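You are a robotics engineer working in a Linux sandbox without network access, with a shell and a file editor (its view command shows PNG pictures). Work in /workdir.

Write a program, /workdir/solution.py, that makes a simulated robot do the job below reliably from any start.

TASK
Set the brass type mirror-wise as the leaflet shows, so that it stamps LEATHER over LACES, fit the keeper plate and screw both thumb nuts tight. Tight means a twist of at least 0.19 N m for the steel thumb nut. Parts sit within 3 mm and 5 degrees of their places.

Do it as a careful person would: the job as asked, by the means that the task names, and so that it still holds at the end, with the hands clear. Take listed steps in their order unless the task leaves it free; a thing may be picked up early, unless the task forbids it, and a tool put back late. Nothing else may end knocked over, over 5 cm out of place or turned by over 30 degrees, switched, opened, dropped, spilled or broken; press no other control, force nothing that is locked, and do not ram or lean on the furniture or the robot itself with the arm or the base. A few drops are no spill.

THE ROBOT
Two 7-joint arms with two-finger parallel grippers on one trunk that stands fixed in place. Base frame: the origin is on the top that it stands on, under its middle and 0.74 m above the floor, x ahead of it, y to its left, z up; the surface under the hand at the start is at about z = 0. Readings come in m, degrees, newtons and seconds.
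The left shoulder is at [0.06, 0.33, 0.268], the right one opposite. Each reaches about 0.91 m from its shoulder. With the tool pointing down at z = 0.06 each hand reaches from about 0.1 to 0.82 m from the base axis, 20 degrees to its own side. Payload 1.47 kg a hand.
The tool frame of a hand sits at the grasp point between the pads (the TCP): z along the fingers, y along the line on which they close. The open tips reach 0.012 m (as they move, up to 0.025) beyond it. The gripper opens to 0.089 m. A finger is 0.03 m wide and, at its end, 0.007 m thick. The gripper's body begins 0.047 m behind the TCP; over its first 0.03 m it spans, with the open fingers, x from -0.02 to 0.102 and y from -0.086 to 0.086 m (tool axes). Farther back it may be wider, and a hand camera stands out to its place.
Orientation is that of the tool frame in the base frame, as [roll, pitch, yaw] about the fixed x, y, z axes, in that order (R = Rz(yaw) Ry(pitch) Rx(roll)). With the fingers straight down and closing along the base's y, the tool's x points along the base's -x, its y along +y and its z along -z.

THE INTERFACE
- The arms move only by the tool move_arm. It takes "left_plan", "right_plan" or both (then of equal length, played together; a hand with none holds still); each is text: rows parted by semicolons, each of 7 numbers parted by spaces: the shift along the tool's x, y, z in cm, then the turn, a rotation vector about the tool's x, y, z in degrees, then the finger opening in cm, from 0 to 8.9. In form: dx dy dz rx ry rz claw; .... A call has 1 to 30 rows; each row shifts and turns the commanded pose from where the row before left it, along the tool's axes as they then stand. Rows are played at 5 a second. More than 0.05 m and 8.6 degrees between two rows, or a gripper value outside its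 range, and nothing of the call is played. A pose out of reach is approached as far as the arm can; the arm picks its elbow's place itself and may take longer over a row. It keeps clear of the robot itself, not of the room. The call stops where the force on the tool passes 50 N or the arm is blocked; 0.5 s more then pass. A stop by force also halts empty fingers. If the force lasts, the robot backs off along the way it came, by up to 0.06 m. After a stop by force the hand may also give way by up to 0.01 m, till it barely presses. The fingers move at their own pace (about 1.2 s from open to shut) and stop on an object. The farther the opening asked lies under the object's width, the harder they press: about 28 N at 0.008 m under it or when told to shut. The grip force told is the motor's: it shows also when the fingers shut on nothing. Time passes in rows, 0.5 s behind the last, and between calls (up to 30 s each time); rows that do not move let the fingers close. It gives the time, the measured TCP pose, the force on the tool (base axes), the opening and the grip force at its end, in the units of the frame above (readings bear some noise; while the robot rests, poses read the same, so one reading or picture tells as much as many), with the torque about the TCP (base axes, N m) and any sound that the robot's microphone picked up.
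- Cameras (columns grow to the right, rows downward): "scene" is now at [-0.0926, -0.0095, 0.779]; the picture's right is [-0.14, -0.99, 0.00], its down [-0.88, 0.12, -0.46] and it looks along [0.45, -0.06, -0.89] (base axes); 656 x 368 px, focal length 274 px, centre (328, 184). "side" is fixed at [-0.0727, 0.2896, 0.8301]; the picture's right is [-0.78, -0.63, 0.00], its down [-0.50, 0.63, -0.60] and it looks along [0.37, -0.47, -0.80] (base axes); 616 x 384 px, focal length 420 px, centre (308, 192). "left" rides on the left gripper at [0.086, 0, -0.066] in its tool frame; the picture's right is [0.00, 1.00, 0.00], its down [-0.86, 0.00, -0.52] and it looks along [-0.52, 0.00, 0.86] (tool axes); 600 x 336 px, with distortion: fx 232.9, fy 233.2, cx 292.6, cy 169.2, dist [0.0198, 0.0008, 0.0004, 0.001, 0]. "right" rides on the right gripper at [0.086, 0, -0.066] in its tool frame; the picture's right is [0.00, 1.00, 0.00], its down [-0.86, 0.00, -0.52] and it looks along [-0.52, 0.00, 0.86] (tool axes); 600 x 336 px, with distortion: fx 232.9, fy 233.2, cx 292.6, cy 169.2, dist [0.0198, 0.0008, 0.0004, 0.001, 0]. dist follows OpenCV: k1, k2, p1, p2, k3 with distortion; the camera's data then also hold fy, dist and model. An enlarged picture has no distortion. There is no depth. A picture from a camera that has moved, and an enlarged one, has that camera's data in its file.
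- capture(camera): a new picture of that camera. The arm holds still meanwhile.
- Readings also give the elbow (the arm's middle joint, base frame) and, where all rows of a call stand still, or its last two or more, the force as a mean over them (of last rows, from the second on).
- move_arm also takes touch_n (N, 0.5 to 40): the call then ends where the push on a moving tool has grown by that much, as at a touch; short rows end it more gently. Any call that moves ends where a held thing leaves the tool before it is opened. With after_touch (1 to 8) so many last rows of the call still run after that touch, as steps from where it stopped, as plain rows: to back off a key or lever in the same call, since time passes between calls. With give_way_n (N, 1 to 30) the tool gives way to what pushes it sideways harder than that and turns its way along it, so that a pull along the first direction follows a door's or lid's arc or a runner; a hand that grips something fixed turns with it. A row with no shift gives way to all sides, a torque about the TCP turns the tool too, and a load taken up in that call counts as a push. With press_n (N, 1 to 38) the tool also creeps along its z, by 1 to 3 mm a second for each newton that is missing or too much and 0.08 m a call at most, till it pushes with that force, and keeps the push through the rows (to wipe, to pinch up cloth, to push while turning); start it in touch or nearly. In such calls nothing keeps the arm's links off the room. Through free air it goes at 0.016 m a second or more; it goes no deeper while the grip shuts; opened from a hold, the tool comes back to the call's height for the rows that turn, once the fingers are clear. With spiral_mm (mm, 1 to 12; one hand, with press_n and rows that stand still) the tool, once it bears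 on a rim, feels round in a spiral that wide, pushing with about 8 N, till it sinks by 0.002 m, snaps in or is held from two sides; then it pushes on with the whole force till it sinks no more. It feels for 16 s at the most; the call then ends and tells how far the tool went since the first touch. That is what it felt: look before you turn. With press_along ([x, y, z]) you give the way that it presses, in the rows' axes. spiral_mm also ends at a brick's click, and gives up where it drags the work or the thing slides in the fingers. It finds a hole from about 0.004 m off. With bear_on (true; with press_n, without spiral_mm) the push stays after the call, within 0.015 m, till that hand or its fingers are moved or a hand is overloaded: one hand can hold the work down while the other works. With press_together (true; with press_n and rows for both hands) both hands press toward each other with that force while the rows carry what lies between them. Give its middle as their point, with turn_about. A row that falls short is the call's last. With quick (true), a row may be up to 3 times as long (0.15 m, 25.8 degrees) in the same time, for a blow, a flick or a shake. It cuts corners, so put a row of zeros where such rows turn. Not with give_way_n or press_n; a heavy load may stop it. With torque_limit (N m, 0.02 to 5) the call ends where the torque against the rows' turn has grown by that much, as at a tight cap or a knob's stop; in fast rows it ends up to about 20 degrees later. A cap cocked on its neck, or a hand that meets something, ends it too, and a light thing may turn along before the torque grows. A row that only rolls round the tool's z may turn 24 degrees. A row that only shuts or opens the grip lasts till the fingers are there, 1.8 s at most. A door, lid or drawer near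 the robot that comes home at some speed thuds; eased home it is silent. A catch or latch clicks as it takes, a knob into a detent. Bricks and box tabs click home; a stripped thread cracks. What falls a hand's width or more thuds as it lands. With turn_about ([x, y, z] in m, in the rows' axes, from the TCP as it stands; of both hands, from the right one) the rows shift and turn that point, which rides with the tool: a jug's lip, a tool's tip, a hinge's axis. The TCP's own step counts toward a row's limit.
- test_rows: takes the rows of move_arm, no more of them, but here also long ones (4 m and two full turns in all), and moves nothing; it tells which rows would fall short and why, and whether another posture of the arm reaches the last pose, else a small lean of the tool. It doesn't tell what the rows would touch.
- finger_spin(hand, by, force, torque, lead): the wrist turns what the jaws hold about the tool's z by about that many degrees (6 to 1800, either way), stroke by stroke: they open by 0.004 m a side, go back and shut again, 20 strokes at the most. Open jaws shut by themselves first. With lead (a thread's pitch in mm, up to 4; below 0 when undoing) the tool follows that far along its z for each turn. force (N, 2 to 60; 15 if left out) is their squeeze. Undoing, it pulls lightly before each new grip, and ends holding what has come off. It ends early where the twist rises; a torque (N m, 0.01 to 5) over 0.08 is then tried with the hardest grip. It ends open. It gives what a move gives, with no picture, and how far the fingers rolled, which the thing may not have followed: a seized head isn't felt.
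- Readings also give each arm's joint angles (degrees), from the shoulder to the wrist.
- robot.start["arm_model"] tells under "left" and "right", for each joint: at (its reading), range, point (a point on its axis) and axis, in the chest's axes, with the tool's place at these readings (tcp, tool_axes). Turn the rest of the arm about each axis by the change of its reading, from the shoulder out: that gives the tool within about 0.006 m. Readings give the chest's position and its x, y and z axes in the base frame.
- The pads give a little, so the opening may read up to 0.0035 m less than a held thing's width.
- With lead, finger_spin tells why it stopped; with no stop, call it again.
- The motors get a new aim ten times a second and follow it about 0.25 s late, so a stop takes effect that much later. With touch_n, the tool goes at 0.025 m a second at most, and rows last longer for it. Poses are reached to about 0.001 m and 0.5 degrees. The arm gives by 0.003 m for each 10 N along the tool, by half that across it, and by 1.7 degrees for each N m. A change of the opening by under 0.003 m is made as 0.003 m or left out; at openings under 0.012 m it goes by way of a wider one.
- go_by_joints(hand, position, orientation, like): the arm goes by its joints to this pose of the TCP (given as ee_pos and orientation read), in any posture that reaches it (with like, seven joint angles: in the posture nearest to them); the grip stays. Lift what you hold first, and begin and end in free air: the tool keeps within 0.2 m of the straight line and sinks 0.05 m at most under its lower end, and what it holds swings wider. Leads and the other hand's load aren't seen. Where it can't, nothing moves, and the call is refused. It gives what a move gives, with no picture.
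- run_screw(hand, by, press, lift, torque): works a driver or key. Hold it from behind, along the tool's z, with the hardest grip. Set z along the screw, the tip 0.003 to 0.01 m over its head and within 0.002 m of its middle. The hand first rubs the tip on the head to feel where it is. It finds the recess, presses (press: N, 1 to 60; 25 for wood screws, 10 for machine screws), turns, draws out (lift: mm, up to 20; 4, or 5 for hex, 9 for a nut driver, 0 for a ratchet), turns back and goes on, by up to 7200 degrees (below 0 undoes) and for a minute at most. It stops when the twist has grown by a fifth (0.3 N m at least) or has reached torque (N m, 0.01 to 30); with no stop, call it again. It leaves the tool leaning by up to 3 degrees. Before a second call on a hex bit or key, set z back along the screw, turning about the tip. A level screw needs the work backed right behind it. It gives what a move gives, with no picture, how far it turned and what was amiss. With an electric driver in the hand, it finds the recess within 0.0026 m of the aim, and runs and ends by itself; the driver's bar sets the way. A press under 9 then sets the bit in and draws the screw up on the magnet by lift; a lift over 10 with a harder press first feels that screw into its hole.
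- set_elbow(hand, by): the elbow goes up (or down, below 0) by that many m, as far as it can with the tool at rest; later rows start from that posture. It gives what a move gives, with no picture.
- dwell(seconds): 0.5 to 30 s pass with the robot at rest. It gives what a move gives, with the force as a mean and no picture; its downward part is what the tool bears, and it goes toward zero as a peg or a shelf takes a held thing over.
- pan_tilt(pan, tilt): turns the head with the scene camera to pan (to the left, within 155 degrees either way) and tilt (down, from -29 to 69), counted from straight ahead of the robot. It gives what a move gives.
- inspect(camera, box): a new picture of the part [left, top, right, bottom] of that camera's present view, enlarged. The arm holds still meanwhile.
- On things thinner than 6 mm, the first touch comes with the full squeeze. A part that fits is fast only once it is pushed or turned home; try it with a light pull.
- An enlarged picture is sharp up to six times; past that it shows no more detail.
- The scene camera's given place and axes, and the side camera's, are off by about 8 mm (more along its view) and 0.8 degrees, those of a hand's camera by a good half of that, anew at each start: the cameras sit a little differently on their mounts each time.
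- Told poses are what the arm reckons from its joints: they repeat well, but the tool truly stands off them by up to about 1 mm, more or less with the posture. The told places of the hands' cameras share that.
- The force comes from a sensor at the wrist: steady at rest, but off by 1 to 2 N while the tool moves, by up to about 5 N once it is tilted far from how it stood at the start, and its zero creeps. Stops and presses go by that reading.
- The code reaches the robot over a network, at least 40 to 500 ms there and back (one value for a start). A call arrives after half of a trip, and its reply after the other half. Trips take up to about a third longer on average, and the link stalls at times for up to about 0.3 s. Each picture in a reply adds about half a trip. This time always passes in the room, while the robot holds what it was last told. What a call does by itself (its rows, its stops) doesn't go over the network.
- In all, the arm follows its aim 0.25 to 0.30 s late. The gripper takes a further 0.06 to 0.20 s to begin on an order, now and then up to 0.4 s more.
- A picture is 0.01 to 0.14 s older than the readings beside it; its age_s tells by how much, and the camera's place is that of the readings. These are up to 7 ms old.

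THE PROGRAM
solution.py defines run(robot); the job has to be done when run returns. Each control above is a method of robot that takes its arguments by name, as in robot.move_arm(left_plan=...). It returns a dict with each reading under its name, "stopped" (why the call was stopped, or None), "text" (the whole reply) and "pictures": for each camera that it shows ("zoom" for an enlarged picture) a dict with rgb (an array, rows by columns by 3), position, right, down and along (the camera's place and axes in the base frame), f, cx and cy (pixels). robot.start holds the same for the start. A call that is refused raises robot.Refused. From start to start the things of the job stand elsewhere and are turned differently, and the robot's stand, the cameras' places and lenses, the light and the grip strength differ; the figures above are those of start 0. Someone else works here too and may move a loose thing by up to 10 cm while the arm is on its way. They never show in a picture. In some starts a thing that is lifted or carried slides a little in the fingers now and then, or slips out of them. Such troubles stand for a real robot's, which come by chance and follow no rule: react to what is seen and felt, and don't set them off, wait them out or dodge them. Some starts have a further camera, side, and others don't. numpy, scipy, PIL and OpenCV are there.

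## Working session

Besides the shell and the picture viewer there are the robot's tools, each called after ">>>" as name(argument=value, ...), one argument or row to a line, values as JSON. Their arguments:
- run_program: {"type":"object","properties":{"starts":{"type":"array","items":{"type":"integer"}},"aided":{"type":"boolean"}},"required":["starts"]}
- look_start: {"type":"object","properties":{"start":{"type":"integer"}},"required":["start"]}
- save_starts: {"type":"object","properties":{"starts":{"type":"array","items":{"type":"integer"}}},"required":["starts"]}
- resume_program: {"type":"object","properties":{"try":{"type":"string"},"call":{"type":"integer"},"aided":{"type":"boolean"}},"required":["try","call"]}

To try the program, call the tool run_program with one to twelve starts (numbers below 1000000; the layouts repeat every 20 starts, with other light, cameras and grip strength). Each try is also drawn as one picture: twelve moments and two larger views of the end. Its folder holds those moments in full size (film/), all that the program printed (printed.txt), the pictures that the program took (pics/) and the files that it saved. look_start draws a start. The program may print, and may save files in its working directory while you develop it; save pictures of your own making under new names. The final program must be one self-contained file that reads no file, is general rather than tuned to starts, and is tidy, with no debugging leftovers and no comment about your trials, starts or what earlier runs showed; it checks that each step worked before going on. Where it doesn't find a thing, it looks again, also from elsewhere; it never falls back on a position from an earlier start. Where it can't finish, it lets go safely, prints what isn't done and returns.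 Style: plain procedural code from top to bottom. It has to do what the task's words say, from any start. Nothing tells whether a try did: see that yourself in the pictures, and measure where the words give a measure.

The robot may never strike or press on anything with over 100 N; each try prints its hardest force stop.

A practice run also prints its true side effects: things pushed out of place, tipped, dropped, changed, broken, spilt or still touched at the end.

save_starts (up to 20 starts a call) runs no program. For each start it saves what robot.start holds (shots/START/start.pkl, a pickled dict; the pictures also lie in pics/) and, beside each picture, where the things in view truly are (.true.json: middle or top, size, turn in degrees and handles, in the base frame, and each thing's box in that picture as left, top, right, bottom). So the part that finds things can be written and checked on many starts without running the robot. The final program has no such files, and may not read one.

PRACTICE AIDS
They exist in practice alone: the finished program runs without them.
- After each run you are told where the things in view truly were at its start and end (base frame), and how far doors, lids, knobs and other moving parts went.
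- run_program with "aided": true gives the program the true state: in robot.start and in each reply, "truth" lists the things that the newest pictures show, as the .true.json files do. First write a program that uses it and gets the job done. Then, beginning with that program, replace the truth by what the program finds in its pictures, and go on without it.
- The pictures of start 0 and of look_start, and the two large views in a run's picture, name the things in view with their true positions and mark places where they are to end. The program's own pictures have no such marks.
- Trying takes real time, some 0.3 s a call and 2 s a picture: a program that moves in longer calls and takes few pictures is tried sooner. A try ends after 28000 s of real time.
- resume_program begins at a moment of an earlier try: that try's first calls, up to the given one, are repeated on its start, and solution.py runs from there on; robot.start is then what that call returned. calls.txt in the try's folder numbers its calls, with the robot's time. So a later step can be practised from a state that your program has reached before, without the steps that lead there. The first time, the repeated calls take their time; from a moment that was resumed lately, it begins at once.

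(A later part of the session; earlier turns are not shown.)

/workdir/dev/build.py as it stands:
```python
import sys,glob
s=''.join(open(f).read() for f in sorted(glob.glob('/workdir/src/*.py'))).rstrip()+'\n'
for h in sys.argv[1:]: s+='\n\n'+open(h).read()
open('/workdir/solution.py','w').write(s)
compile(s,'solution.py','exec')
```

```bash
cd /workdir && cat src/b_type.py src/c_plate.py src/d_nuts.py src/e_run.py
```

```text
# ---------------------------------------------------------------- setting the type

def type_places():
    """The places of the letters in the order of setting. As the type is mirrored, a word runs from right to left."""
    places = []
    for word, x, half_length in ROWS:
        for k, letter in enumerate(word):
            local = pose((x, -half_length + (2 * k + 1) * BLOCK_HALF[0], BLOCK_HALF[2] - SLOT_DEPTH), (0, 0, -90))
            places.append(Record(letter=letter, local=local, word=word, last=k == len(word) - 1, block=None, tries=0,
                                 name=f"letter {k + 1} of {word}"))
    return places


def sight_holder(job, hand, target, span, lengthwise=1.0):
    """The holder's pose as this hand's camera shows it from where it is now."""
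    arm = job.arms[hand]
    view = hand_view(job, hand, target, span)
    screens = [thing_solid(thing) for thing in job.things]
    if arm.load is not None:
        screens.append(placed(view.tool @ arm.grip.held, SOLIDS[arm.load.kind]))
    frame, support = fit_pose([view], HOLDER_OUTLINE, None, arm.holder, (1, lengthwise, 0.01, 0.01, 0.01, 0.3),
                              (2, 1.2, 0.8), joined(screens))
    return frame if support > 0.5 else None


def feel_for_fit(job, hand):
    """Lets the load, which bears on a rim, feel round in a small spiral until it sinks."""
    play(job, hand, [job.arms[hand].aim] * 3, press_n=6, spiral_mm=3)
    job.holder_in_doubt = True


def insert(job, hand, place):
    """Lowers the held block into its place and slides it up to its neighbour. Returns the holder as seen, or None."""
    arm = job.arms[hand]

    def tool_at(gap, height, aside=0.0):
        return holder @ pose((aside, gap, height)) @ place.local @ inverse(arm.grip.held)

    def offset():
        """Where the block is from its place: aside, along the slot and up."""
        return (tool_pose(job.reading, hand) - tool_at(0, 0))[:3, 3] @ holder[:3, :3]

    above, sunk = SLOT_DEPTH + 2.5 * MM, SLOT_DEPTH - 2.5 * MM
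    for _ in range(2):
        holder, gap = arm.holder, 3 * MM
        stopped = travel(job, hand, tool_at(gap, 0.03))
        if not still_held(job, hand) or stopped or not look_in_hand(job, hand):
            return None
        holder = sight_holder(job, hand, (job.holder @ place.local)[:3, 3], 0.17, 0.05)
        if holder is None or not np.isfinite(suits_slot(job, place, 0)(hand, arm.grip.held[None], arm.grip.width)):
            return None
        stopped = slide(job, hand, tool_at(gap, above), stride=3 * MM, touch_n=5)
        if place.last and not stopped:  # there is little room left, so the neighbour is felt for first
            slide(job, hand, tool_at(-5 * MM, above), stride=0.7 * MM, touch_n=3)
            gap = offset()[1] + MM
        if not (stopped or settle(job, hand, tool_at(gap, above))):
            slide(job, hand, tool_at(gap, -2.5 * MM), stride=MM, touch_n=8)
            if sunk < offset()[2] < above and still_held(job, hand):
                feel_for_fit(job, hand)
            aside, gap, floor = offset()
            if floor < sunk and still_held(job, hand):
                slide(job, hand, tool_at(gap, floor + 0.5 * MM, aside))
                for _ in range(0 if place.last else 3):  # rubbing on the way can feel like the neighbour
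                    slide(job, hand, tool_at(-5 * MM, floor + 0.5 * MM, aside), stride=0.7 * MM, touch_n=3)
                    slide(job, hand, tool_pose(job.reading, hand))
                    if offset()[1] < 2 * MM:
                        break
                job.holder_in_doubt |= bool(abs(offset()[1]) > 2.7 * MM)
                return holder
        lift(job, hand, 0.02)
        if not still_held(job, hand):
            return None
    return None


def sits_in(views, place, holder):
    """Tells whether the views show the right letter standing in a place."""
    nominal = holder @ place.local
    fits = [fit_pose(views, LETTER_EDGES[place.letter], None, nominal @ pose((-slack, 0, 0)), (1.5, 1.5, 0.3, 1, 1, 2),
                     (2, 1.2, 0.8, 0.5)) for slack in (0, 1.6 * MM)]
    frame, support = max(fits, key=SUPPORT)
    letter, frame, likeness = read_letter(views, frame)
    distance, angle = apart(frame, nominal)
    return support > 0.6 and likeness > 0.7 and letter == place.letter and distance < 2.7 * MM and angle < 4


def review_type(job):
    """Looks over the letters set so far. From a faulty one on, a row counts as loose. Tells whether all are sound."""
    track_holder(job)
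    faulty = [place for place in job.places if place.block is not None]
    for spot in ((0, 0, 0.016), (0, -0.03, 0.016), (0, 0.03, 0.016)):
        views = look_at(job, apply(job.holder, spot), CLOSE_LOOKS, 0.19) if faulty else []
        if views:
            holder, _ = fit_pose(views, HOLDER_OUTLINE, None, job.arms[views[0].hand].holder,
                                 (1, 1, 0.01, 0.01, 0.01, 0.3), (2, 1.2, 0.8), surroundings(job))
            faulty = [place for place in faulty if not sits_in(views, place, holder)]
    for place in job.places:
        if place.block and any(bad.word == place.word and bad.local[1, 3] <= place.local[1, 3] for bad in faulty):
            place.block.done, place.block = False, None
    return not faulty


def stray_on_holder(job):
    """A loose block or nut that lies on the holder, the one nearest to the rows' open ends, or None."""
    strays = [(apply(inverse(job.holder), thing.pose[:3, 3]), thing) for thing in job.things
              if not thing.done and thing.kind != "plate"]
    strays = [(y + 10 * z, thing) for (x, y, z), thing in strays if abs(x) < 0.04 and abs(y) < 0.107]
    return max(strays, key=RATING, default=(0, None))[1]


def next_block(job, letter):
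    """The loose block that has this letter or, if none shows it, one whose face is hidden."""
    for _ in range(3):
        take_stock(job, "block")
        loose = [thing for thing in job.things if thing.kind == "block" and not thing.done]
        fitting = [block for block in loose if block.letter in (letter, None)]
        if fitting:
            return min(fitting, key=lambda block: (block.letter is None, round(slant(block.pose[:3, 2]) / 60),
                                                   apart(block.pose, job.holder)[0]))
        for block in loose:
            forget(job, block)
    raise RuntimeError(f"no block with the letter {letter} is to be found")


def work_on(job, place):
    """Takes one step toward filling a place: rights the block for it, or sets it."""
    block, grip = next_block(job, place.letter), None
    if block.letter and slant(block.pose[:3, 2]) < 8:
        grip = plan_grip(job, block, suits_slot(job, place, 2 * MM))
    if grip is None:
        rearrange(job, block)
    elif pick(job, block, grip):
        holder = insert(job, grip.hand, place)
        if holder is None:
            put_down(job, grip.hand)
        else:
            release(job, grip.hand, 4 * MM)
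            block.done, block.pose, place.block = True, job.holder @ place.local, block
            job.things.append(block)
            view = hand_view(job, grip.hand, block.pose[:3, 3], 0.09)
            if not job.holder_in_doubt and sits_in([view], place, holder):
                return
        take_stock(job, "block")
        review_type(job)


def set_type(job):
    plate_of(job)
    take_stock(job, "block", "nut")
    while True:
        place = next((place for place in job.places if place.block is None), None)
        if place is None and stray_on_holder(job) is None and review_type(job):
            return
        place = place or job.places[-1]
        place.tries += 1
        if place.tries > 30:
            raise RuntimeError(f"{place.name} does not go into its place")
        take_stock(job, "block")
        if stray_on_holder(job) is not None:
            rearrange(job, stray_on_holder(job))
        elif place.block is None:
            work_on(job, place)


# ---------------------------------------------------------------- the keeper plate

def lower_plate(job, hand):
    """Lowers the held plate over the type and the studs. Tells whether it got down to the holder."""
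    arm = job.arms[hand]

    def tool_at(x=0, y=0, z=0):
        return holder @ pose((x, y, z)) @ PLATE_SEAT @ inverse(arm.grip.held)

    def is_down():
        return job.reading[hand + "_ee_pos"][2] - tool_at()[2, 3] < reach + 2.5 * MM

    for _ in range(3):
        holder = arm.holder
        stopped = travel(job, hand, tool_at(-0.05, 0.035 * np.sign(arm.grip.held[0, 1]), 0.035))
        if not still_held(job, hand) or stopped or not look_in_hand(job, hand):
            return False
        holder = sight_holder(job, hand, job.holder[:3, 3], 0.35)
        if holder is None or slant(-arm.grip.held[:3, 2]) > 15:
            return False
        reach = max(0, (holder @ PLATE_SEAT)[2, 3] - PLATE_HALF[2]  # the fingers may stand out below the plate
                    - corners(placed(tool_at(), finger_solid(arm.grip.width)))[..., 2].min())
        if not (slide(job, hand, tool_at(z=0.03), stride=0.015, rest=1) or settle(job, hand, tool_at(z=0.02))):
            slide(job, hand, tool_at(z=reach - 2 * MM), stride=MM, touch_n=7)
            if not is_down() and still_held(job, hand):
                feel_for_fit(job, hand)
            if is_down() and still_held(job, hand):
                return True
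        if not still_held(job, hand):
            return False
        lift(job, hand, 0.025)
    return False


def put_plate_back(job, hand):
    """Lays the plate, if it is still held, down on its rails."""
    arm = job.arms[hand]
    if still_held(job, hand):
        tool = plate_rest(job, arm.aim @ arm.grip.held) @ inverse(arm.grip.held)
        travel(job, hand, raised(tool, 0.04))
    if still_held(job, hand):
        slide(job, hand, raised(arm.aim, tool[2, 3] - arm.aim[2, 3] - 0.012), stride=1.5 * MM, touch_n=5)
        release(job, hand)


def plate_seated(job, plate):
    offset = inverse(job.holder @ PLATE_SEAT) @ plate.pose
    return np.hypot(*offset[:2, 3]) < 3 * MM and offset[2, 3] < 1.8 * MM and np.linalg.norm(rotvec_of(offset)) < 1.5


def fit_plate(job):
    for _ in range(12):
        plate = plate_of(job)
        if job.holder_in_doubt:
            track_holder(job)
        if plate_seated(job, plate) and review_type(job):
            plate.done, plate.pose = True, job.holder @ PLATE_SEAT
            return
        ready = all(place.block for place in job.places) and stray_on_holder(job) is None
        grip = fitting = plan_grip(job, plate, suits_studs(job)) if ready else None
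        if grip is None and not (ready and apart(plate.pose, plate_rest(job, plate.pose))[0] < 5 * MM):
            grip = plan_grip(job, plate, suits_rails(job, plate))
        if grip is None:
            rearrange(job, plate)
        elif pick(job, plate, grip):
            if fitting and lower_plate(job, grip.hand):
                release(job, grip.hand)
                examine_plate(job, job.holder[:3, 3])
            elif still_held(job, grip.hand):
                put_plate_back(job, grip.hand)
                set_type(job)
    raise RuntimeError("the keeper plate does not go on")


# ---------------------------------------------------------------- the thumb nuts

THREAD_START = 7 * MM  # a nut that has found the stud stands no higher over the plate


def nut_seat(holder, side, height=0.0):
    """Where a nut is when it lies at a height over the plate, on the stud at one side."""
    return apply(holder, (0, side * STUD_Y, 2 * PLATE_HALF[2] + NUT_HALF[2] + height))


def spinning_attitude(hand, point):
    """The tool's attitude, straight down, that leaves the wrist room to turn either way."""
    yaw = min(range(0, 360, 5), key=lambda angle: abs(posture(hand, tool_down(point, angle))[1][6]))
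    return tool_down((0, 0, 0), yaw)


def start_nut(job, hand, side):
    """Lowers the held nut over the end of a stud. Tells whether it came to bear on the thread."""
    arm = job.arms[hand]
    attitude = spinning_attitude(hand, nut_seat(job.holder, side))

    def tool_at(height):
        return moved_to(attitude, nut_seat(holder, side, height) - apply(attitude, arm.grip.held[:3, 3]))

    def offset():
        return (tool_pose(job.reading, hand) - tool_at(0))[:3, 3]

    for _ in range(3):
        holder = arm.holder
        stopped = travel(job, hand, tool_at(0.035))
        if not still_held(job, hand) or stopped or not look_in_hand(job, hand) or arm.grip.held[2, 2] > -0.995:
            return False
        holder = sight_holder(job, hand, nut_seat(job.holder, 0.7 * side), 0.17)
        if holder is None:
            return False
        if not (slide(job, hand, tool_at(0.014), stride=3 * MM, touch_n=5) or settle(job, hand, tool_at(0.014))):
            slide(job, hand, tool_at(0), stride=0.8 * MM, touch_n=5)
            if offset()[2] > THREAD_START and still_held(job, hand):
                feel_for_fit(job, hand)
            if not still_held(job, hand):
                return False
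            if offset()[2] < 2.5 * MM:  # it sinks to the plate unturned, so it is the wrong way round
                arm.grip.held = arm.grip.held @ turn(y=180)
            elif offset()[2] < THREAD_START + MM and np.hypot(*offset()[:2]) < 3.5 * MM:
                return True
        lift(job, hand, 0.025)
    return False


def spinning_pose(tool):
    """The tool set upright, at the height where its pads reach a nut anywhere on the stud."""
    upright = level(tool @ turn(y=180)) @ turn(y=180)
    return moved_to(upright, (*tool[:2, 3], HOLDER_TOP + 2 * PLATE_HALF[2] + 3.5 * MM + fingertip(2 * NUT_HALF[0])))


def tighten(job, hand, turns):
    """Turns the nut between the fingers, a turn at a time, until the wrist twice feels the twist asked for.

    Returns "tight" then, "free" if all the turns met no twist, and otherwise None.
    """
    arm, stops = job.arms[hand], []
    for _ in range(turns):
        job.reading = job.robot.finger_spin(hand=hand, by=360, lead=1, torque=NUT_TORQUE)
        arm.aim, arm.load = tool_pose(job.reading, hand), None
        stops.append(job.reading["stopped"] or "")
        set_grip(job, hand, SPINNING_OPENING)
        tight = len(stops) > 1 and all("torque asked" in stop for stop in stops[-2:])
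        if tight or "nothing" in stops[-1] or slide(job, hand, spinning_pose(arm.aim), stride=MM, touch_n=6):
            break
    lift(job, hand, 0.05)
    unwinding = np.linspace(0, SIDE[hand] * job.reading[hand + "_joint angles"][6], 11)
    play(job, hand, [arm.aim @ turn(z=angle) for angle in unwinding])
    return "tight" if tight else "free" if stops == [""] * turns else None


def nut_on_stud(job, side):
    """The nut that sits on a stud, or None."""
    views = look_at(job, nut_seat(job.holder, side), CLOSE_LOOKS, 0.12)
    fits = [fit_pose(views, NUT_EDGES, NUT_CORE, pose(nut_seat(job.holder, side, height * MM)),
                     (1.5, 1.5, 1.5, 4, 4, 0.01), (2.5, 2, 1.2, 0.8), surroundings(job)) for height in (0, 3, 6, 9)]
    frame, support = max(fits, key=SUPPORT)
    if support < 0.65 or np.hypot(*(frame[:3, 3] - nut_seat(job.holder, side))[:2]) > 4 * MM:
        return None
    return Record(kind="nut", pose=frame, done=False, score=support, letter=None)


def return_to_nut(job, nut):
    """Puts the open fingers of the nearer hand round a nut on its stud. Returns that hand, or None."""
    middle = nut.pose[:3, 3]
    hand = min(HANDS, key=lambda name: np.linalg.norm(middle - shoulder(name)))
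    tool = spinning_pose(moved_to(spinning_attitude(hand, middle), middle))
    stopped = (travel(job, hand, raised(tool, 0.035), SPINNING_OPENING) or settle(job, hand, raised(tool, 0.025))
               or slide(job, hand, tool, stride=2 * MM, touch_n=6))
    return None if stopped else hand


def bring_nut(job, side):
    """Takes one step toward getting a loose nut onto a stud. Returns the hand that holds it there, or None."""
    take_stock(job, "nut")
    loose = [thing for thing in job.things if thing.kind == "nut" and not thing.done]
    if not loose:
        raise RuntimeError("a thumb nut is not to be found")
    seat = nut_seat(job.holder, side)
    nut = stray_on_holder(job) or min(loose, key=lambda thing: -side * thing.pose[1, 3])
    grip = plan_grip(job, nut, suits_spinning(seat))
    if grip is None:
        rearrange(job, nut)
    elif pick(job, nut, grip):
        if start_nut(job, grip.hand, side):
            return grip.hand
        put_down(job, grip.hand)
        job.holder_in_doubt = True
    return None


def fit_nut(job, side):
    outcome, was_down = None, False
    for _ in range(30):
        if job.holder_in_doubt:
            track_holder(job)
        nut = nut_on_stud(job, side) if "nut" in lacking(job) else None
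        height = np.inf if nut is None else nut.pose[2, 3] - nut_seat(job.holder, side)[2]
        down = height < 1.5 * MM
        if down and outcome == "tight":
            nut.done = True
            job.things.append(nut)
            return
        wrong_way = down and was_down and outcome == "free"
        if height < THREAD_START + MM and not wrong_way:
            hand = return_to_nut(job, nut)
        else:
            if nut is not None:
                nut.pose = nut.pose @ turn(y=180 * wrong_way)
                job.things.append(nut)
            hand, down = bring_nut(job, side), False
        outcome, was_down = hand and tighten(job, hand, 4 if down else 10), down
    raise RuntimeError("a thumb nut does not get tight")


# ---------------------------------------------------------------- the job

def let_go(job, hand):
    """Sets down whatever a hand still holds, and takes the hand out of the way."""
    arm = job.arms[hand]
    for lay_down in (put_plate_back if arm.load and arm.load.kind == "plate" else put_down, lower_here, park):
        try:
            if job.leaflet is not None and (lay_down is park or arm.load is not None):
                lay_down(job, hand)
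        except Exception as trouble:
            print(f"The {hand} hand: {trouble}.")


def lower_here(job, hand):
    """Lowers the load straight down until it touches, and releases it."""
    arm = job.arms[hand]
    slide(job, hand, moved_to(arm.aim, (*arm.aim[:2, 3], 0.02)), stride=3 * MM, touch_n=4)
    release(job, hand)


def run(robot):
    job = new_job(robot)
    steps = [("finding the work", lambda: set_up(job)),
             ("setting the type", lambda: set_type(job)),
             ("fitting the keeper plate", lambda: fit_plate(job)),
             ("tightening the right thumb nut", lambda: fit_nut(job, -1)),
             ("tightening the left thumb nut", lambda: fit_nut(job, 1))]
    for k, (_, step) in enumerate(steps):
        try:
            step()
        except Exception as trouble:
            print(f"Stopped, as {trouble}. Not done: {', '.join(name for name, _ in steps[k:])}.")
            break
    else:
        print("The type is set, the keeper plate is on and both thumb nuts are tight.")
    for hand in sorted(HANDS, key=lambda name: job.arms[name].load is None):
        let_go(job, hand)
```

```bash
cd /workdir && awk '$1>=2400 && $1<=2520' runs/033_start287/log.txt | cut -c1-170
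```

```text
2402.1 c1400      move right {'touch_n': 10} err [-0.5 -0.1  0.1] F [ 0.4 -0.5 -0.1] w18.0 
2403.6 c1401  = pick True w18.0
2412.2 c1407  in hand True shift [-0.4 -0.3  0.1] rot [-0.   0.2  0.3] sup 0.82 TRUE-EST [-0.7  0.5 -0.6]
2412.2 c1408  = sight_holder [0.1 0.  0. ] [0. 0. 0.] sup 1.00 TRUE-EST [-0.6  1.  -1. ]
2417.9 c1410    move right {'touch_n': 3} err [-0.3  5.5  0.2] F [ 0.3  1.  -0.2] w18.0 TOUCH
2424.4 c1414    move right {'touch_n': 8} err [ 1.   0.4 10.8] F [ 0.3 -0.6  1. ] w18.0 TOUCH
2429.8 c1415    move right {'press_n': 6, 'spiral_mm': 3} err [-1.9 -1.2 -8.2] F [ 0.1 -0.3  1.3] w18.0 stopped in row 3 (right hand): it sank and bears again, or is held
2433.9 c1419  review_type 
2443.2 c1427    = track_holder [0. 0. 0.] [-0.  0.  0.]
2454.3 c1436    sits True L L like 0.98 sup 1.00 [-0.3 -0.4 -0. ] [-0.1 -0.   0.1]
2454.3 c1436    sits True E E like 0.98 sup 1.00 [-0.2 -0.4 -0. ] [-0.2 -0.3  0. ]
2454.3 c1436    sits True A A like 0.98 sup 1.00 [-0.1 -0.5  0. ] [-0.1 -0.6  0. ]
2454.3 c1436    sits True T T like 0.99 sup 0.85 [-0.2 -0.3  0. ] [-0.1 -0.1 -0.1]
2454.3 c1436    sits True H H like 0.99 sup 1.00 [-0.2 -0.5  0.1] [-0.2 -0.2  0.1]
2454.3 c1436    sits True E E like 0.98 sup 0.88 [ 0.1 -0.   0. ] [-0.3  0.2  0. ]
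2454.3 c1436    sits False R None like 0.00 sup 1.00 [-0.6  0.   0.1] [-0.  -0.   0.4]
2465.2 c1445    sits False R None like 0.00 sup 0.00 [0. 0. 0.] [0. 0. 0.]
2475.2 c1454    sits True R R like 0.99 sup 1.00 [-0.4 -0.1  0.1] [-0.3 -0.   0.1]
2475.2 c1454  = review_type True
2475.2 c1454work_on letter 1 of LACES
2475.2 c1454  pick block L [365.  -83.9  26.2] tilt0 yaw-15.4 s1.14 | right w18 open27 tilt0 cost0.5 held [ 0.  -0.  23.1]
2494.3 c1465      move right {'touch_n': 10} err [ 0.1 -0.1  0.3] F [-0.1 -0.3  0. ] w18.0 
2495.8 c1466  = pick True w18.0
2502.6 c1471  in hand True shift [ 0.2 -0.2  0. ] rot [-0.  -0.3  0. ] sup 0.92 TRUE-EST [-0.9  0.7 -0.7]
2502.6 c1472  = sight_holder [ 0.2 -0.   0. ] [-0.  0. -0.] sup 0.97 TRUE-EST [-0.8  1.  -1. ]
2513.5 c1477    move right {'touch_n': 8} err [-0.2  1.   2.7] F [-2.3 -1.8  5. ] w18.0 
2517.4 c1479    move right {'touch_n': 3} err [-0.1  5.5 -0.2] F [-0.3  0.6 -0.1] w18.0 TOUCH
```

```bash
cd /workdir && python3 dev/build.py && wc -l solution.py && grep -n -i "truth\|hook\|open(\|pickle\|imwrite\|log\b" solution.py | head; python3 -m pyflakes solution.py 2>/dev/null; python3 -c "import ast;ast.parse(open('solution.py').read())" && cp solution.py tmp/solution_ctx8a.py && md5sum solution.py
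```

```text
2051 solution.py
571:    logs = np.log(colours + 25)
841:    return np.log((np.minimum(1.15 * colours[..., 0], colours[..., 1]) + 8) / (colours[..., 2] + 8))
1014:    blueness = np.log((colours[..., 2] + 8) / (colours[..., 0] + 8))
6c6644538df3839026f0202792504b53  solution.py
```

>>> run_program(
  starts=[300,301,302,303,304,305,306,307,308,309,310,311],
)

```text
start 300: the program ran to its end; ended at 1844 s after 1202 calls; force stops 0; side effects: none; picture: runs/034_start300/film.png
truly, at the start (base frame, m): type holder middle [0.339, -0.035, 0.029], turned -90.0 degrees; letter l block middle [0.475, -0.017, 0.011], turned -85.0 degrees; letter e block middle [0.354, 0.164, 0.026], turned 150.0 degrees; letter a block middle [0.263, -0.234, 0.026], turned 61.0 degrees; letter t block middle [0.214, 0.131, 0.026], turned -136.0 degrees; letter h block middle [0.456, -0.093, 0.012], turned -15.0 degrees; letter e block middle [0.459, 0.088, 0.012], turned -25.0 degrees; letter r block middle [0.357, -0.196, 0.026], turned 64.0 degrees; letter l block middle [0.215, 0.247, 0.026], turned 60.0 degrees; letter a block middle [0.328, -0.241, 0.026], turned -13.0 degrees; letter c block middle [0.46, 0.151, 0.012], turned 28.0 degrees; letter e block middle [0.304, -0.286, 0.026], turned -170.0 degrees; letter s block middle [0.443, 0.046, 0.026], turned 72.0 degrees; blue keeper plate middle [0.2, -0.035, 0.024], turned -90.0 degrees; steel thumb nut middle [0.266, 0.224, 0.019], turned -47.0 degrees; steel thumb nut middle [0.361, -0.305, 0.019], turned -8.0 degrees
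truly, at the end (base frame, m): type holder middle [0.338, -0.035, 0.029], turned -90.0 degrees; letter l block middle [0.282, -0.067, 0.034], turned -90.0 degrees; letter e block middle [0.316, -0.004, 0.034], turned -90.0 degrees; letter a block middle [0.317, -0.052, 0.034], turned -90.0 degrees; letter t block middle [0.317, -0.036, 0.034], turned -90.0 degrees; letter h block middle [0.316, -0.02, 0.034], turned -90.0 degrees; letter e block middle [0.316, -0.068, 0.034], turned -90.0 degrees; letter r block middle [0.316, 0.014, 0.034], turned -90.0 degrees; letter l block middle [0.316, -0.084, 0.034], turned -90.0 degrees; letter a block middle [0.283, -0.051, 0.034], turned -90.0 degrees; letter c block middle [0.282, -0.035, 0.034], turned -90.0 degrees; letter e block middle [0.282, -0.019, 0.034], turned -90.0 degrees; letter s block middle [0.283, -0.003, 0.034], turned -90.0 degrees; blue keeper plate middle [0.3, -0.034, 0.032], turned -90.0 degrees; steel thumb nut middle [0.299, 0.053, 0.039], turned -28.0 degrees; steel thumb nut middle [0.299, -0.123, 0.039], turned -2.0 degrees
The type is set, the keeper plate is on and both thumb nuts are tight.

start 301: the program ran to its end; ended at 2168 s after 1142 calls; force stops 0; side effects: none; picture: runs/034_start301/film.png
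truly, at the start (base frame, m): type holder middle [0.339, 0.065, 0.029], turned -90.0 degrees; letter l block middle [0.363, -0.134, 0.026], turned 82.0 degrees; letter e block middle [0.441, 0.21, 0.026], turned 95.0 degrees; letter a block middle [0.22, -0.064, 0.026], turned 179.0 degrees; letter t block middle [0.285, 0.329, 0.026], turned -145.0 degrees; letter h block middle [0.488, 0.027, 0.012], turned -89.0 degrees; letter e block middle [0.468, 0.108, 0.008], turned -51.0 degrees; letter r block middle [0.462, -0.105, 0.012], turned 40.0 degrees; letter l block middle [0.277, 0.232, 0.026], turned -170.0 degrees; letter a block middle [0.477, -0.062, 0.011], turned 85.0 degrees; letter c block middle [0.395, -0.096, 0.026], turned -59.0 degrees; letter e block middle [0.361, -0.22, 0.026], turned 58.0 degrees; letter s block middle [0.442, 0.245, 0.026], turned 70.0 degrees; blue keeper plate middle [0.2, 0.065, 0.024], turned -90.0 degrees; steel thumb nut middle [0.204, 0.289, 0.019], turned -149.0 degrees; steel thumb nut middle [0.452, -0.159, 0.013], turned 116.0 degrees
truly, at the end (base frame, m): type holder middle [0.339, 0.066, 0.029], turned -90.0 degrees; letter l block middle [0.282, 0.033, 0.034], turned -90.0 degrees; letter e block middle [0.316, 0.033, 0.034], turned -90.0 degrees; letter a block middle [0.316, 0.049, 0.034], turned -90.0 degrees; letter t block middle [0.317, 0.065, 0.034], turned -90.0 degrees; letter h block middle [0.317, 0.081, 0.034], turned -90.0 degrees; letter e block middle [0.317, 0.097, 0.034], turned -91.0 degrees; letter r block middle [0.317, 0.114, 0.034], turned -90.0 degrees; letter l block middle [0.316, 0.017, 0.034], turned -90.0 degrees; letter a block middle [0.282, 0.049, 0.034], turned -90.0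 degrees; letter c block middle [0.283, 0.065, 0.034], turned -90.0 degrees; letter e block middle [0.282, 0.081, 0.034], turned -90.0 degrees; letter s block middle [0.283, 0.097, 0.034], turned -90.0 degrees; blue keeper plate middle [0.3, 0.066, 0.032], turned -90.0 degrees; steel thumb nut middle [0.3, 0.154, 0.039], turned 164.0 degrees; steel thumb nut middle [0.299, -0.022, 0.039], turned 55.0 degrees
The type is set, the keeper plate is on and both thumb nuts are tight.

start 302: the program ran to its end; ended at 1832 s after 995 calls; force stops 0; side effects: none; picture: runs/034_start302/film.png
truly, at the start (base frame, m): type holder middle [0.339, -0.035, 0.029], turned -90.0 degrees; letter l block middle [0.471, -0.207, 0.008], turned 95.0 degrees; letter e block middle [0.46, 0.036, 0.012], turned -55.0 degrees; letter a block middle [0.298, -0.244, 0.026], turned -117.0 degrees; letter t block middle [0.294, 0.132, 0.026], turned -173.0 degrees; letter h block middle [0.335, -0.181, 0.026], turned -166.0 degrees; letter e block middle [0.46, 0.165, 0.012], turned -34.0 degrees; letter r block middle [0.463, -0.143, 0.012], turned -93.0 degrees; letter l block middle [0.289, 0.213, 0.026], turned 135.0 degrees; letter a block middle [0.34, -0.25, 0.026], turned -90.0 degrees; letter c block middle [0.457, -0.103, 0.012], turned 173.0 degrees; letter e block middle [0.243, -0.361, 0.008], turned 57.0 degrees; letter s block middle [0.481, -0.028, 0.011], turned 86.0 degrees; blue keeper plate middle [0.2, -0.035, 0.024], turned -90.0 degrees; steel thumb nut middle [0.238, 0.173, 0.019], turned 24.0 degrees; steel thumb nut middle [0.283, -0.201, 0.019], turned 13.0 degrees
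truly, at the end (base frame, m): type holder middle [0.339, -0.036, 0.029], turned -90.0 degrees; letter l block middle [0.283, -0.068, 0.034], turned -90.0 degrees; letter e block middle [0.317, -0.068, 0.034], turned -90.0 degrees; letter a block middle [0.317, -0.052, 0.034], turned -90.0 degrees; letter t block middle [0.317, -0.036, 0.034], turned -90.0 degrees; letter h block middle [0.317, -0.02, 0.034], turned -90.0 degrees; letter e block middle [0.317, -0.004, 0.034], turned -90.0 degrees; letter r block middle [0.317, 0.013, 0.034], turned -90.0 degrees; letter l block middle [0.317, -0.084, 0.034], turned -90.0 degrees; letter a block middle [0.283, -0.052, 0.034], turned -90.0 degrees; letter c block middle [0.283, -0.036, 0.034], turned -90.0 degrees; letter e block middle [0.282, -0.02, 0.034], turned -90.0 degrees; letter s block middle [0.283, -0.003, 0.034], turned -90.0 degrees; blue keeper plate middle [0.3, -0.036, 0.032], turned -90.0 degrees; steel thumb nut middle [0.3, 0.053, 0.039], turned 42.0 degrees; steel thumb nut middle [0.299, -0.123, 0.039], turned -52.0 degrees
The type is set, the keeper plate is on and both thumb nuts are tight.

start 303: the program ran to its end; ended at 2171 s after 1342 calls; force stops 0; side effects: none; picture: runs/034_start303/film.png
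truly, at the start (base frame, m): type holder middle [0.389, 0.015, 0.029], turned -90.0 degrees; letter l block middle [0.514, 0.062, 0.012], turned -164.0 degrees; letter e block middle [0.526, 0.164, 0.011], turned -108.0 degrees; letter a block middle [0.406, -0.234, 0.026], turned -90.0 degrees; letter t block middle [0.292, 0.171, 0.026], turned -113.0 degrees; letter h block middle [0.52, -0.017, 0.008], turned 131.0 degrees; letter e block middle [0.39, 0.23, 0.026], turned -90.0 degrees; letter r block middle [0.49, -0.073, 0.026], turned -173.0 degrees; letter l block middle [0.325, 0.328, 0.012], turned -117.0 degrees; letter a block middle [0.363, -0.165, 0.026], turned 14.0 degrees; letter c block middle [0.512, 0.207, 0.012], turned 57.0 degrees; letter e block middle [0.45, -0.245, 0.026], turned 107.0 degrees; letter s block middle [0.409, 0.149, 0.026], turned 163.0 degrees; blue keeper plate middle [0.25, 0.015, 0.024], turned -90.0 degrees; steel thumb nut middle [0.372, 0.323, 0.012], turned -58.0 degrees; steel thumb nut middle [0.313, -0.153, 0.019], turned 128.0 degrees
truly, at the end (base frame, m): type holder middle [0.388, 0.014, 0.029], turned -90.0 degrees; letter l block middle [0.365, -0.034, 0.034], turned -90.0 degrees; letter e block middle [0.331, 0.03, 0.034], turned -90.0 degrees; letter a block middle [0.366, -0.002, 0.034], turned -90.0 degrees; letter t block middle [0.366, 0.014, 0.034], turned -90.0 degrees; letter h block middle [0.366, 0.03, 0.034], turned -90.0 degrees; letter e block middle [0.366, 0.046, 0.034], turned -90.0 degrees; letter r block middle [0.366, 0.062, 0.034], turned -90.0 degrees; letter l block middle [0.332, -0.018, 0.034], turned -90.0 degrees; letter a block middle [0.332, -0.002, 0.034], turned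 -90.0 degrees; letter c block middle [0.331, 0.014, 0.034], turned -90.0 degrees; letter e block middle [0.366, -0.018, 0.034], turned -90.0 degrees; letter s block middle [0.331, 0.046, 0.034], turned -90.0 degrees; blue keeper plate middle [0.348, 0.014, 0.032], turned -90.0 degrees; steel thumb nut middle [0.348, 0.102, 0.039], turned -5.0 degrees; steel thumb nut middle [0.349, -0.074, 0.039], turned 140.0 degrees
The type is set, the keeper plate is on and both thumb nuts are tight.

start 304: the program ran to its end; ended at 2244 s after 1074 calls; force stops 0; side effects: none; picture: runs/034_start304/film.png
truly, at the start (base frame, m): type holder middle [0.389, 0.065, 0.029], turned -90.0 degrees; letter l block middle [0.39, -0.095, 0.026], turned -90.0 degrees; letter e block middle [0.442, 0.258, 0.026], turned -112.0 degrees; letter a block middle [0.489, -0.212, 0.026], turned -110.0 degrees; letter t block middle [0.316, 0.281, 0.026], turned -85.0 degrees; letter h block middle [0.514, 0.051, 0.008], turned -16.0 degrees; letter e block middle [0.433, 0.213, 0.026], turned 102.0 degrees; letter r block middle [0.45, -0.15, 0.026], turned -90.0 degrees; letter l block middle [0.292, 0.387, 0.008], turned 98.0 degrees; letter a block middle [0.511, -0.033, 0.012], turned 122.0 degrees; letter c block middle [0.492, 0.264, 0.026], turned -15.0 degrees; letter e block middle [0.307, -0.213, 0.026], turned 50.0 degrees; letter s block middle [0.536, 0.196, 0.011], turned -103.0 degrees; blue keeper plate middle [0.25, 0.065, 0.024], turned -90.0 degrees; steel thumb nut middle [0.26, 0.3, 0.019], turned 157.0 degrees; steel thumb nut middle [0.219, -0.1, 0.019], turned -57.0 degrees
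truly, at the end (base frame, m): type holder middle [0.389, 0.064, 0.029], turned -91.0 degrees; letter l block middle [0.366, 0.016, 0.034], turned -91.0 degrees; letter e block middle [0.367, 0.096, 0.034], turned -91.0 degrees; letter a block middle [0.332, 0.048, 0.034], turned -91.0 degrees; letter t block middle [0.367, 0.064, 0.034], turned -91.0 degrees; letter h block middle [0.367, 0.08, 0.034], turned -91.0 degrees; letter e block middle [0.367, 0.032, 0.034], turned -91.0 degrees; letter r block middle [0.368, 0.112, 0.034], turned -90.0 degrees; letter l block middle [0.333, 0.032, 0.034], turned -91.0 degrees; letter a block middle [0.367, 0.048, 0.034], turned -91.0 degrees; letter c block middle [0.333, 0.064, 0.034], turned -91.0 degrees; letter e block middle [0.333, 0.08, 0.034], turned -91.0 degrees; letter s block middle [0.333, 0.097, 0.034], turned -91.0 degrees; blue keeper plate middle [0.35, 0.065, 0.032], turned -91.0 degrees; steel thumb nut middle [0.351, 0.152, 0.039], turned 142.0 degrees; steel thumb nut middle [0.349, -0.024, 0.039], turned 175.0 degrees
The type is set, the keeper plate is on and both thumb nuts are tight.

start 305: the program ran to its end; ended at 1506 s after 920 calls; force stops 0; side effects: none; picture: runs/034_start305/film.png
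truly, at the start (base frame, m): type holder middle [0.389, 0.015, 0.029], turned -90.0 degrees; letter l block middle [0.415, -0.154, 0.026], turned -69.0 degrees; letter e block middle [0.415, 0.225, 0.026], turned 57.0 degrees; letter a block middle [0.234, -0.133, 0.026], turned 90.0 degrees; letter t block middle [0.258, 0.226, 0.026], turned -124.0 degrees; letter h block middle [0.529, 0.132, 0.011], turned 99.0 degrees; letter e block middle [0.494, 0.041, 0.026], turned -21.0 degrees; letter r block middle [0.432, -0.116, 0.026], turned -102.0 degrees; letter l block middle [0.305, 0.296, 0.026], turned -126.0 degrees; letter a block middle [0.509, -0.202, 0.012], turned -102.0 degrees; letter c block middle [0.491, -0.021, 0.026], turned -173.0 degrees; letter e block middle [0.362, -0.246, 0.026], turned 89.0 degrees; letter s block middle [0.512, 0.182, 0.012], turned -42.0 degrees; blue keeper plate middle [0.25, 0.015, 0.024], turned -90.0 degrees; steel thumb nut middle [0.357, 0.276, 0.019], turned 116.0 degrees; steel thumb nut middle [0.433, -0.282, 0.019], turned -114.0 degrees
truly, at the end (base frame, m): type holder middle [0.389, 0.014, 0.029], turned -90.0 degrees; letter l block middle [0.366, -0.034, 0.034], turned -90.0 degrees; letter e block middle [0.367, 0.046, 0.034], turned -90.0 degrees; letter a block middle [0.367, -0.002, 0.034], turned -90.0 degrees; letter t block middle [0.367, 0.014, 0.034], turned -90.0 degrees; letter h block middle [0.367, 0.03, 0.034], turned -90.0 degrees; letter e block middle [0.367, -0.018, 0.034], turned -90.0 degrees; letter r block middle [0.367, 0.063, 0.034], turned -90.0 degrees; letter l block middle [0.333, -0.018, 0.034], turned -90.0 degrees; letter a block middle [0.333, -0.002, 0.034],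 turned -90.0 degrees; letter c block middle [0.333, 0.014, 0.034], turned -90.0 degrees; letter e block middle [0.333, 0.03, 0.034], turned -90.0 degrees; letter s block middle [0.333, 0.046, 0.034], turned -90.0 degrees; blue keeper plate middle [0.349, 0.015, 0.032], turned -90.0 degrees; steel thumb nut middle [0.35, 0.103, 0.039], turned 112.0 degrees; steel thumb nut middle [0.349, -0.073, 0.039], turned -93.0 degrees
The type is set, the keeper plate is on and both thumb nuts are tight.

start 306: the program ran to its end; ended at 3457 s after 1615 calls; force stops 0; side effects: none; picture: runs/034_start306/film.png
truly, at the start (base frame, m): type holder middle [0.339, 0.065, 0.029], turned -90.0 degrees; letter l block middle [0.476, -0.02, 0.011], turned -89.0 degrees; letter e block middle [0.473, 0.1, 0.008], turned -127.0 degrees; letter a block middle [0.326, -0.221, 0.026], turned 169.0 degrees; letter t block middle [0.227, 0.331, 0.026], turned -118.0 degrees; letter h block middle [0.49, 0.077, 0.008], turned 91.0 degrees; letter e block middle [0.471, 0.227, 0.008], turned 151.0 degrees; letter r block middle [0.36, -0.105, 0.026], turned 123.0 degrees; letter l block middle [0.319, 0.322, 0.026], turned 140.0 degrees; letter a block middle [0.432, -0.09, 0.026], turned -20.0 degrees; letter c block middle [0.342, 0.253, 0.026], turned 22.0 degrees; letter e block middle [0.376, -0.195, 0.026], turned -25.0 degrees; letter s block middle [0.46, 0.18, 0.012], turned 103.0 degrees; blue keeper plate middle [0.2, 0.065, 0.024], turned -90.0 degrees; steel thumb nut middle [0.227, 0.233, 0.019], turned 102.0 degrees; steel thumb nut middle [0.215, -0.067, 0.019], turned 63.0 degrees
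truly, at the end (base frame, m): type holder middle [0.339, 0.064, 0.029], turned -93.0 degrees; letter l block middle [0.282, 0.035, 0.034], turned -93.0 degrees; letter e block middle [0.318, 0.097, 0.034], turned -92.0 degrees; letter a block middle [0.282, 0.051, 0.034], turned -93.0 degrees; letter t block middle [0.317, 0.065, 0.034], turned -92.0 degrees; letter h block middle [0.318, 0.081, 0.034], turned -92.0 degrees; letter e block middle [0.284, 0.083, 0.034], turned -93.0 degrees; letter r block middle [0.319, 0.113, 0.034], turned -92.0 degrees; letter l block middle [0.315, 0.017, 0.034], turned -92.0 degrees; letter a block middle [0.316, 0.049, 0.034], turned -92.0 degrees; letter c block middle [0.283, 0.067, 0.034], turned -93.0 degrees; letter e block middle [0.316, 0.033, 0.034], turned -92.0 degrees; letter s block middle [0.284, 0.099, 0.034], turned -93.0 degrees; blue keeper plate middle [0.3, 0.067, 0.032], turned -92.0 degrees; steel thumb nut middle [0.304, 0.154, 0.039], turned 144.0 degrees; steel thumb nut middle [0.296, -0.022, 0.039], turned 23.0 degrees
The type is set, the keeper plate is on and both thumb nuts are tight.

start 307: the program ran to its end; ended at 2248 s after 1410 calls; force stops 0; side effects: none; picture: runs/034_start307/film.png
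truly, at the start (base frame, m): type holder middle [0.339, 0.065, 0.029], turned -90.0 degrees; letter l block middle [0.476, -0.134, 0.011], turned 64.0 degrees; letter e block middle [0.44, 0.166, 0.026], turned -170.0 degrees; letter a block middle [0.387, -0.219, 0.026], turned -113.0 degrees; letter t block middle [0.246, 0.231, 0.026], turned 180.0 degrees; letter h block middle [0.467, 0.051, 0.011], turned -90.0 degrees; letter e block middle [0.383, 0.242, 0.026], turned 65.0 degrees; letter r block middle [0.478, -0.089, 0.008], turned 157.0 degrees; letter l block middle [0.21, 0.278, 0.026], turned 120.0 degrees; letter a block middle [0.398, -0.138, 0.026], turned 89.0 degrees; letter c block middle [0.318, 0.197, 0.026], turned 149.0 degrees; letter e block middle [0.172, -0.103, 0.026], turned -116.0 degrees; letter s block middle [0.47, 0.264, 0.008], turned 145.0 degrees; blue keeper plate middle [0.2, 0.065, 0.024], turned -90.0 degrees; steel thumb nut middle [0.266, 0.39, 0.005], turned 21.0 degrees; steel thumb nut middle [0.294, -0.189, 0.019], turned -9.0 degrees
truly, at the end (base frame, m): type holder middle [0.338, 0.065, 0.029], turned -90.0 degrees; letter l block middle [0.282, 0.033, 0.034], turned -90.0 degrees; letter e block middle [0.316, 0.033, 0.034], turned -91.0 degrees; letter a block middle [0.282, 0.049, 0.034], turned -90.0 degrees; letter t block middle [0.317, 0.065, 0.034], turned -91.0 degrees; letter h block middle [0.317, 0.081, 0.034], turned -91.0 degrees; letter e block middle [0.317, 0.097, 0.034], turned -91.0 degrees; letter r block middle [0.317, 0.113, 0.034], turned -91.0 degrees; letter l block middle [0.316, 0.017, 0.034], turned -91.0 degrees; letter a block middle [0.316, 0.049, 0.034], turned -91.0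 degrees; letter c block middle [0.282, 0.065, 0.034], turned -90.0 degrees; letter e block middle [0.282, 0.081, 0.034], turned -90.0 degrees; letter s block middle [0.282, 0.097, 0.034], turned -90.0 degrees; blue keeper plate middle [0.3, 0.066, 0.032], turned -90.0 degrees; steel thumb nut middle [0.3, 0.154, 0.039], turned -109.0 degrees; steel thumb nut middle [0.299, -0.022, 0.039], turned -29.0 degrees
The type is set, the keeper plate is on and both thumb nuts are tight.

start 308: the program ran to its end; ended at 1714 s after 920 calls; force stops 0; side effects: none; picture: runs/034_start308/film.png
truly, at the start (base frame, m): type holder middle [0.389, 0.015, 0.029], turned -90.0 degrees; letter l block middle [0.494, -0.111, 0.026], turned -127.0 degrees; letter e block middle [0.508, 0.131, 0.012], turned -78.0 degrees; letter a block middle [0.349, -0.182, 0.026], turned -73.0 degrees; letter t block middle [0.3, 0.176, 0.026], turned -164.0 degrees; letter h block middle [0.426, -0.156, 0.026], turned -47.0 degrees; letter e block middle [0.39, 0.23, 0.026], turned -90.0 degrees; letter r block middle [0.464, -0.159, 0.026], turned 18.0 degrees; letter l block middle [0.347, 0.259, 0.026], turned -50.0 degrees; letter a block middle [0.39, -0.2, 0.026], turned -90.0 degrees; letter c block middle [0.409, 0.151, 0.026], turned 88.0 degrees; letter e block middle [0.454, -0.275, 0.026], turned -45.0 degrees; letter s block middle [0.512, 0.093, 0.012], turned 80.0 degrees; blue keeper plate middle [0.25, 0.015, 0.024], turned -90.0 degrees; steel thumb nut middle [0.302, 0.277, 0.019], turned 88.0 degrees; steel thumb nut middle [0.305, -0.227, 0.019], turned 17.0 degrees
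truly, at the end (base frame, m): type holder middle [0.389, 0.015, 0.029], turned -90.0 degrees; letter l block middle [0.367, -0.034, 0.034], turned -90.0 degrees; letter e block middle [0.367, -0.018, 0.034], turned -90.0 degrees; letter a block middle [0.367, -0.002, 0.034], turned -90.0 degrees; letter t block middle [0.367, 0.014, 0.034], turned -90.0 degrees; letter h block middle [0.367, 0.03, 0.034], turned -90.0 degrees; letter e block middle [0.367, 0.046, 0.034], turned -90.0 degrees; letter r block middle [0.367, 0.063, 0.034], turned -91.0 degrees; letter l block middle [0.333, -0.017, 0.034], turned -90.0 degrees; letter a block middle [0.333, -0.001, 0.034], turned -90.0 degrees; letter c block middle [0.333, 0.015, 0.034], turned -90.0 degrees; letter e block middle [0.333, 0.031, 0.034], turned -90.0 degrees; letter s block middle [0.333, 0.047, 0.034], turned -90.0 degrees; blue keeper plate middle [0.35, 0.016, 0.032], turned -90.0 degrees; steel thumb nut middle [0.351, 0.103, 0.039], turned 89.0 degrees; steel thumb nut middle [0.35, -0.073, 0.039], turned -52.0 degrees
The type is set, the keeper plate is on and both thumb nuts are tight.

start 309: the program ran to its end; ended at 1837 s after 1127 calls; force stops 0; side effects: none; picture: runs/034_start309/film.png
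truly, at the start (base frame, m): type holder middle [0.389, 0.015, 0.029], turned -90.0 degrees; letter l block middle [0.485, -0.161, 0.026], turned -19.0 degrees; letter e block middle [0.508, 0.195, 0.012], turned 32.0 degrees; letter a block middle [0.33, -0.157, 0.026], turned -76.0 degrees; letter t block middle [0.355, 0.343, 0.008], turned 131.0 degrees; letter h block middle [0.392, -0.143, 0.026], turned 140.0 degrees; letter e block middle [0.449, 0.215, 0.026], turned -50.0 degrees; letter r block middle [0.45, -0.2, 0.026], turned -90.0 degrees; letter l block middle [0.275, 0.22, 0.026], turned 79.0 degrees; letter a block middle [0.474, -0.116, 0.026], turned 34.0 degrees; letter c block middle [0.361, 0.16, 0.026], turned 86.0 degrees; letter e block middle [0.385, -0.271, 0.026], turned -170.0 degrees; letter s block middle [0.398, 0.201, 0.026], turned 9.0 degrees; blue keeper plate middle [0.25, 0.015, 0.024], turned -90.0 degrees; steel thumb nut middle [0.267, 0.27, 0.019], turned 31.0 degrees; steel thumb nut middle [0.316, -0.312, 0.005], turned -67.0 degrees
truly, at the end (base frame, m): type holder middle [0.388, 0.015, 0.029], turned -91.0 degrees; letter l block middle [0.332, -0.017, 0.034], turned -91.0 degrees; letter e block middle [0.367, 0.047, 0.034], turned -91.0 degrees; letter a block middle [0.366, -0.001, 0.034], turned -91.0 degrees; letter t block middle [0.366, 0.015, 0.034], turned -91.0 degrees; letter h block middle [0.367, 0.031, 0.034], turned -91.0 degrees; letter e block middle [0.366, -0.017, 0.034], turned -91.0 degrees; letter r block middle [0.367, 0.063, 0.034], turned -91.0 degrees; letter l block middle [0.365, -0.033, 0.034], turned -91.0 degrees; letter a block middle [0.332, -0.001, 0.034], turned -91.0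 degrees; letter c block middle [0.332, 0.015, 0.034], turned -91.0 degrees; letter e block middle [0.332, 0.031, 0.034], turned -91.0 degrees; letter s block middle [0.333, 0.048, 0.034], turned -91.0 degrees; blue keeper plate middle [0.35, 0.016, 0.032], turned -91.0 degrees; steel thumb nut middle [0.35, 0.103, 0.039], turned 10.0 degrees; steel thumb nut middle [0.348, -0.073, 0.039], turned -94.0 degrees
The type is set, the keeper plate is on and both thumb nuts are tight.

start 310: the program ran to its end; ended at 2312 s after 1270 calls; force stops 0; side effects: none; picture: runs/034_start310/film.png
truly, at the start (base frame, m): type holder middle [0.386, -0.028, 0.029], turned -90.0 degrees; letter l block middle [0.389, -0.188, 0.026], turned -90.0 degrees; letter e block middle [0.515, 0.102, 0.011], turned 94.0 degrees; letter a block middle [0.448, -0.323, 0.026], turned 41.0 degrees; letter t block middle [0.36, 0.158, 0.026], turned 58.0 degrees; letter h block middle [0.386, 0.104, 0.026], turned -36.0 degrees; letter e block middle [0.516, 0.163, 0.008], turned -12.0 degrees; letter r block middle [0.49, -0.145, 0.026], turned -68.0 degrees; letter l block middle [0.258, 0.211, 0.026], turned -80.0 degrees; letter a block middle [0.516, -0.08, 0.008], turned -157.0 degrees; letter c block middle [0.511, -0.029, 0.008], turned 162.0 degrees; letter e block middle [0.292, -0.203, 0.026], turned 154.0 degrees; letter s block middle [0.406, 0.18, 0.026], turned 65.0 degrees; blue keeper plate middle [0.247, -0.029, 0.024], turned -90.0 degrees; steel thumb nut middle [0.267, 0.173, 0.019], turned -10.0 degrees; steel thumb nut middle [0.368, -0.296, 0.019], turned -114.0 degrees
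truly, at the end (base frame, m): type holder middle [0.387, -0.029, 0.029], turned -90.0 degrees; letter l block middle [0.365, -0.078, 0.034], turned -90.0 degrees; letter e block middle [0.331, -0.014, 0.034], turned -90.0 degrees; letter a block middle [0.365, -0.046, 0.034], turned -90.0 degrees; letter t block middle [0.365, -0.03, 0.034], turned -90.0 degrees; letter h block middle [0.365, -0.014, 0.034], turned -90.0 degrees; letter e block middle [0.365, 0.002, 0.034], turned -90.0 degrees; letter r block middle [0.365, 0.018, 0.034], turned -90.0 degrees; letter l block middle [0.331, -0.062, 0.034], turned -90.0 degrees; letter a block middle [0.331, -0.046, 0.034], turned -90.0 degrees; letter c block middle [0.331, -0.03, 0.034], turned -90.0 degrees; letter e block middle [0.365, -0.062, 0.034], turned -90.0 degrees; letter s block middle [0.331, 0.002, 0.034], turned -90.0 degrees; blue keeper plate middle [0.348, -0.03, 0.032], turned -90.0 degrees; steel thumb nut middle [0.348, 0.059, 0.039], turned 2.0 degrees; steel thumb nut middle [0.348, -0.117, 0.039], turned -100.0 degrees
The type is set, the keeper plate is on and both thumb nuts are tight.

start 311: the program ran to its end; ended at 2153 s after 1102 calls; force stops 0; side effects: none; picture: runs/034_start311/film.png
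truly, at the start (base frame, m): type holder middle [0.389, 0.015, 0.029], turned -90.0 degrees; letter l block middle [0.521, -0.197, 0.011], turned -105.0 degrees; letter e block middle [0.428, 0.186, 0.026], turned 99.0 degrees; letter a block middle [0.28, -0.14, 0.026], turned -121.0 degrees; letter t block middle [0.309, 0.261, 0.026], turned 19.0 degrees; letter h block middle [0.526, 0.188, 0.011], turned -70.0 degrees; letter e block middle [0.411, 0.233, 0.026], turned -98.0 degrees; letter r block middle [0.488, 0.005, 0.026], turned 178.0 degrees; letter l block middle [0.309, 0.3, 0.026], turned 65.0 degrees; letter a block middle [0.47, -0.114, 0.026], turned 71.0 degrees; letter c block middle [0.511, 0.123, 0.012], turned 80.0 degrees; letter e block middle [0.349, -0.237, 0.026], turned 26.0 degrees; letter s block middle [0.469, -0.154, 0.026], turned -143.0 degrees; blue keeper plate middle [0.25, 0.015, 0.024], turned -90.0 degrees; steel thumb nut middle [0.267, 0.244, 0.019], turned 27.0 degrees; steel thumb nut middle [0.315, -0.282, 0.019], turned 93.0 degrees
truly, at the end (base frame, m): type holder middle [0.389, 0.015, 0.029], turned -90.0 degrees; letter l block middle [0.333, -0.018, 0.034], turned -90.0 degrees; letter e block middle [0.367, 0.046, 0.034], turned -90.0 degrees; letter a block middle [0.367, -0.002, 0.034], turned -90.0 degrees; letter t block middle [0.367, 0.014, 0.034], turned -90.0 degrees; letter h block middle [0.367, 0.03, 0.034], turned -90.0 degrees; letter e block middle [0.367, -0.018, 0.034], turned -90.0 degrees; letter r block middle [0.367, 0.063, 0.034], turned -90.0 degrees; letter l block middle [0.367, -0.034, 0.034], turned -90.0 degrees; letter a block middle [0.333, -0.002, 0.034], turned -90.0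 degrees; letter c block middle [0.333, 0.014, 0.034], turned -90.0 degrees; letter e block middle [0.333, 0.03, 0.034], turned -90.0 degrees; letter s block middle [0.333, 0.047, 0.034], turned -90.0 degrees; blue keeper plate middle [0.35, 0.014, 0.032], turned -90.0 degrees; steel thumb nut middle [0.35, 0.103, 0.039], turned 29.0 degrees; steel thumb nut middle [0.35, -0.073, 0.039], turned 30.0 degrees
The type is set, the keeper plate is on and both thumb nuts are tight.
```

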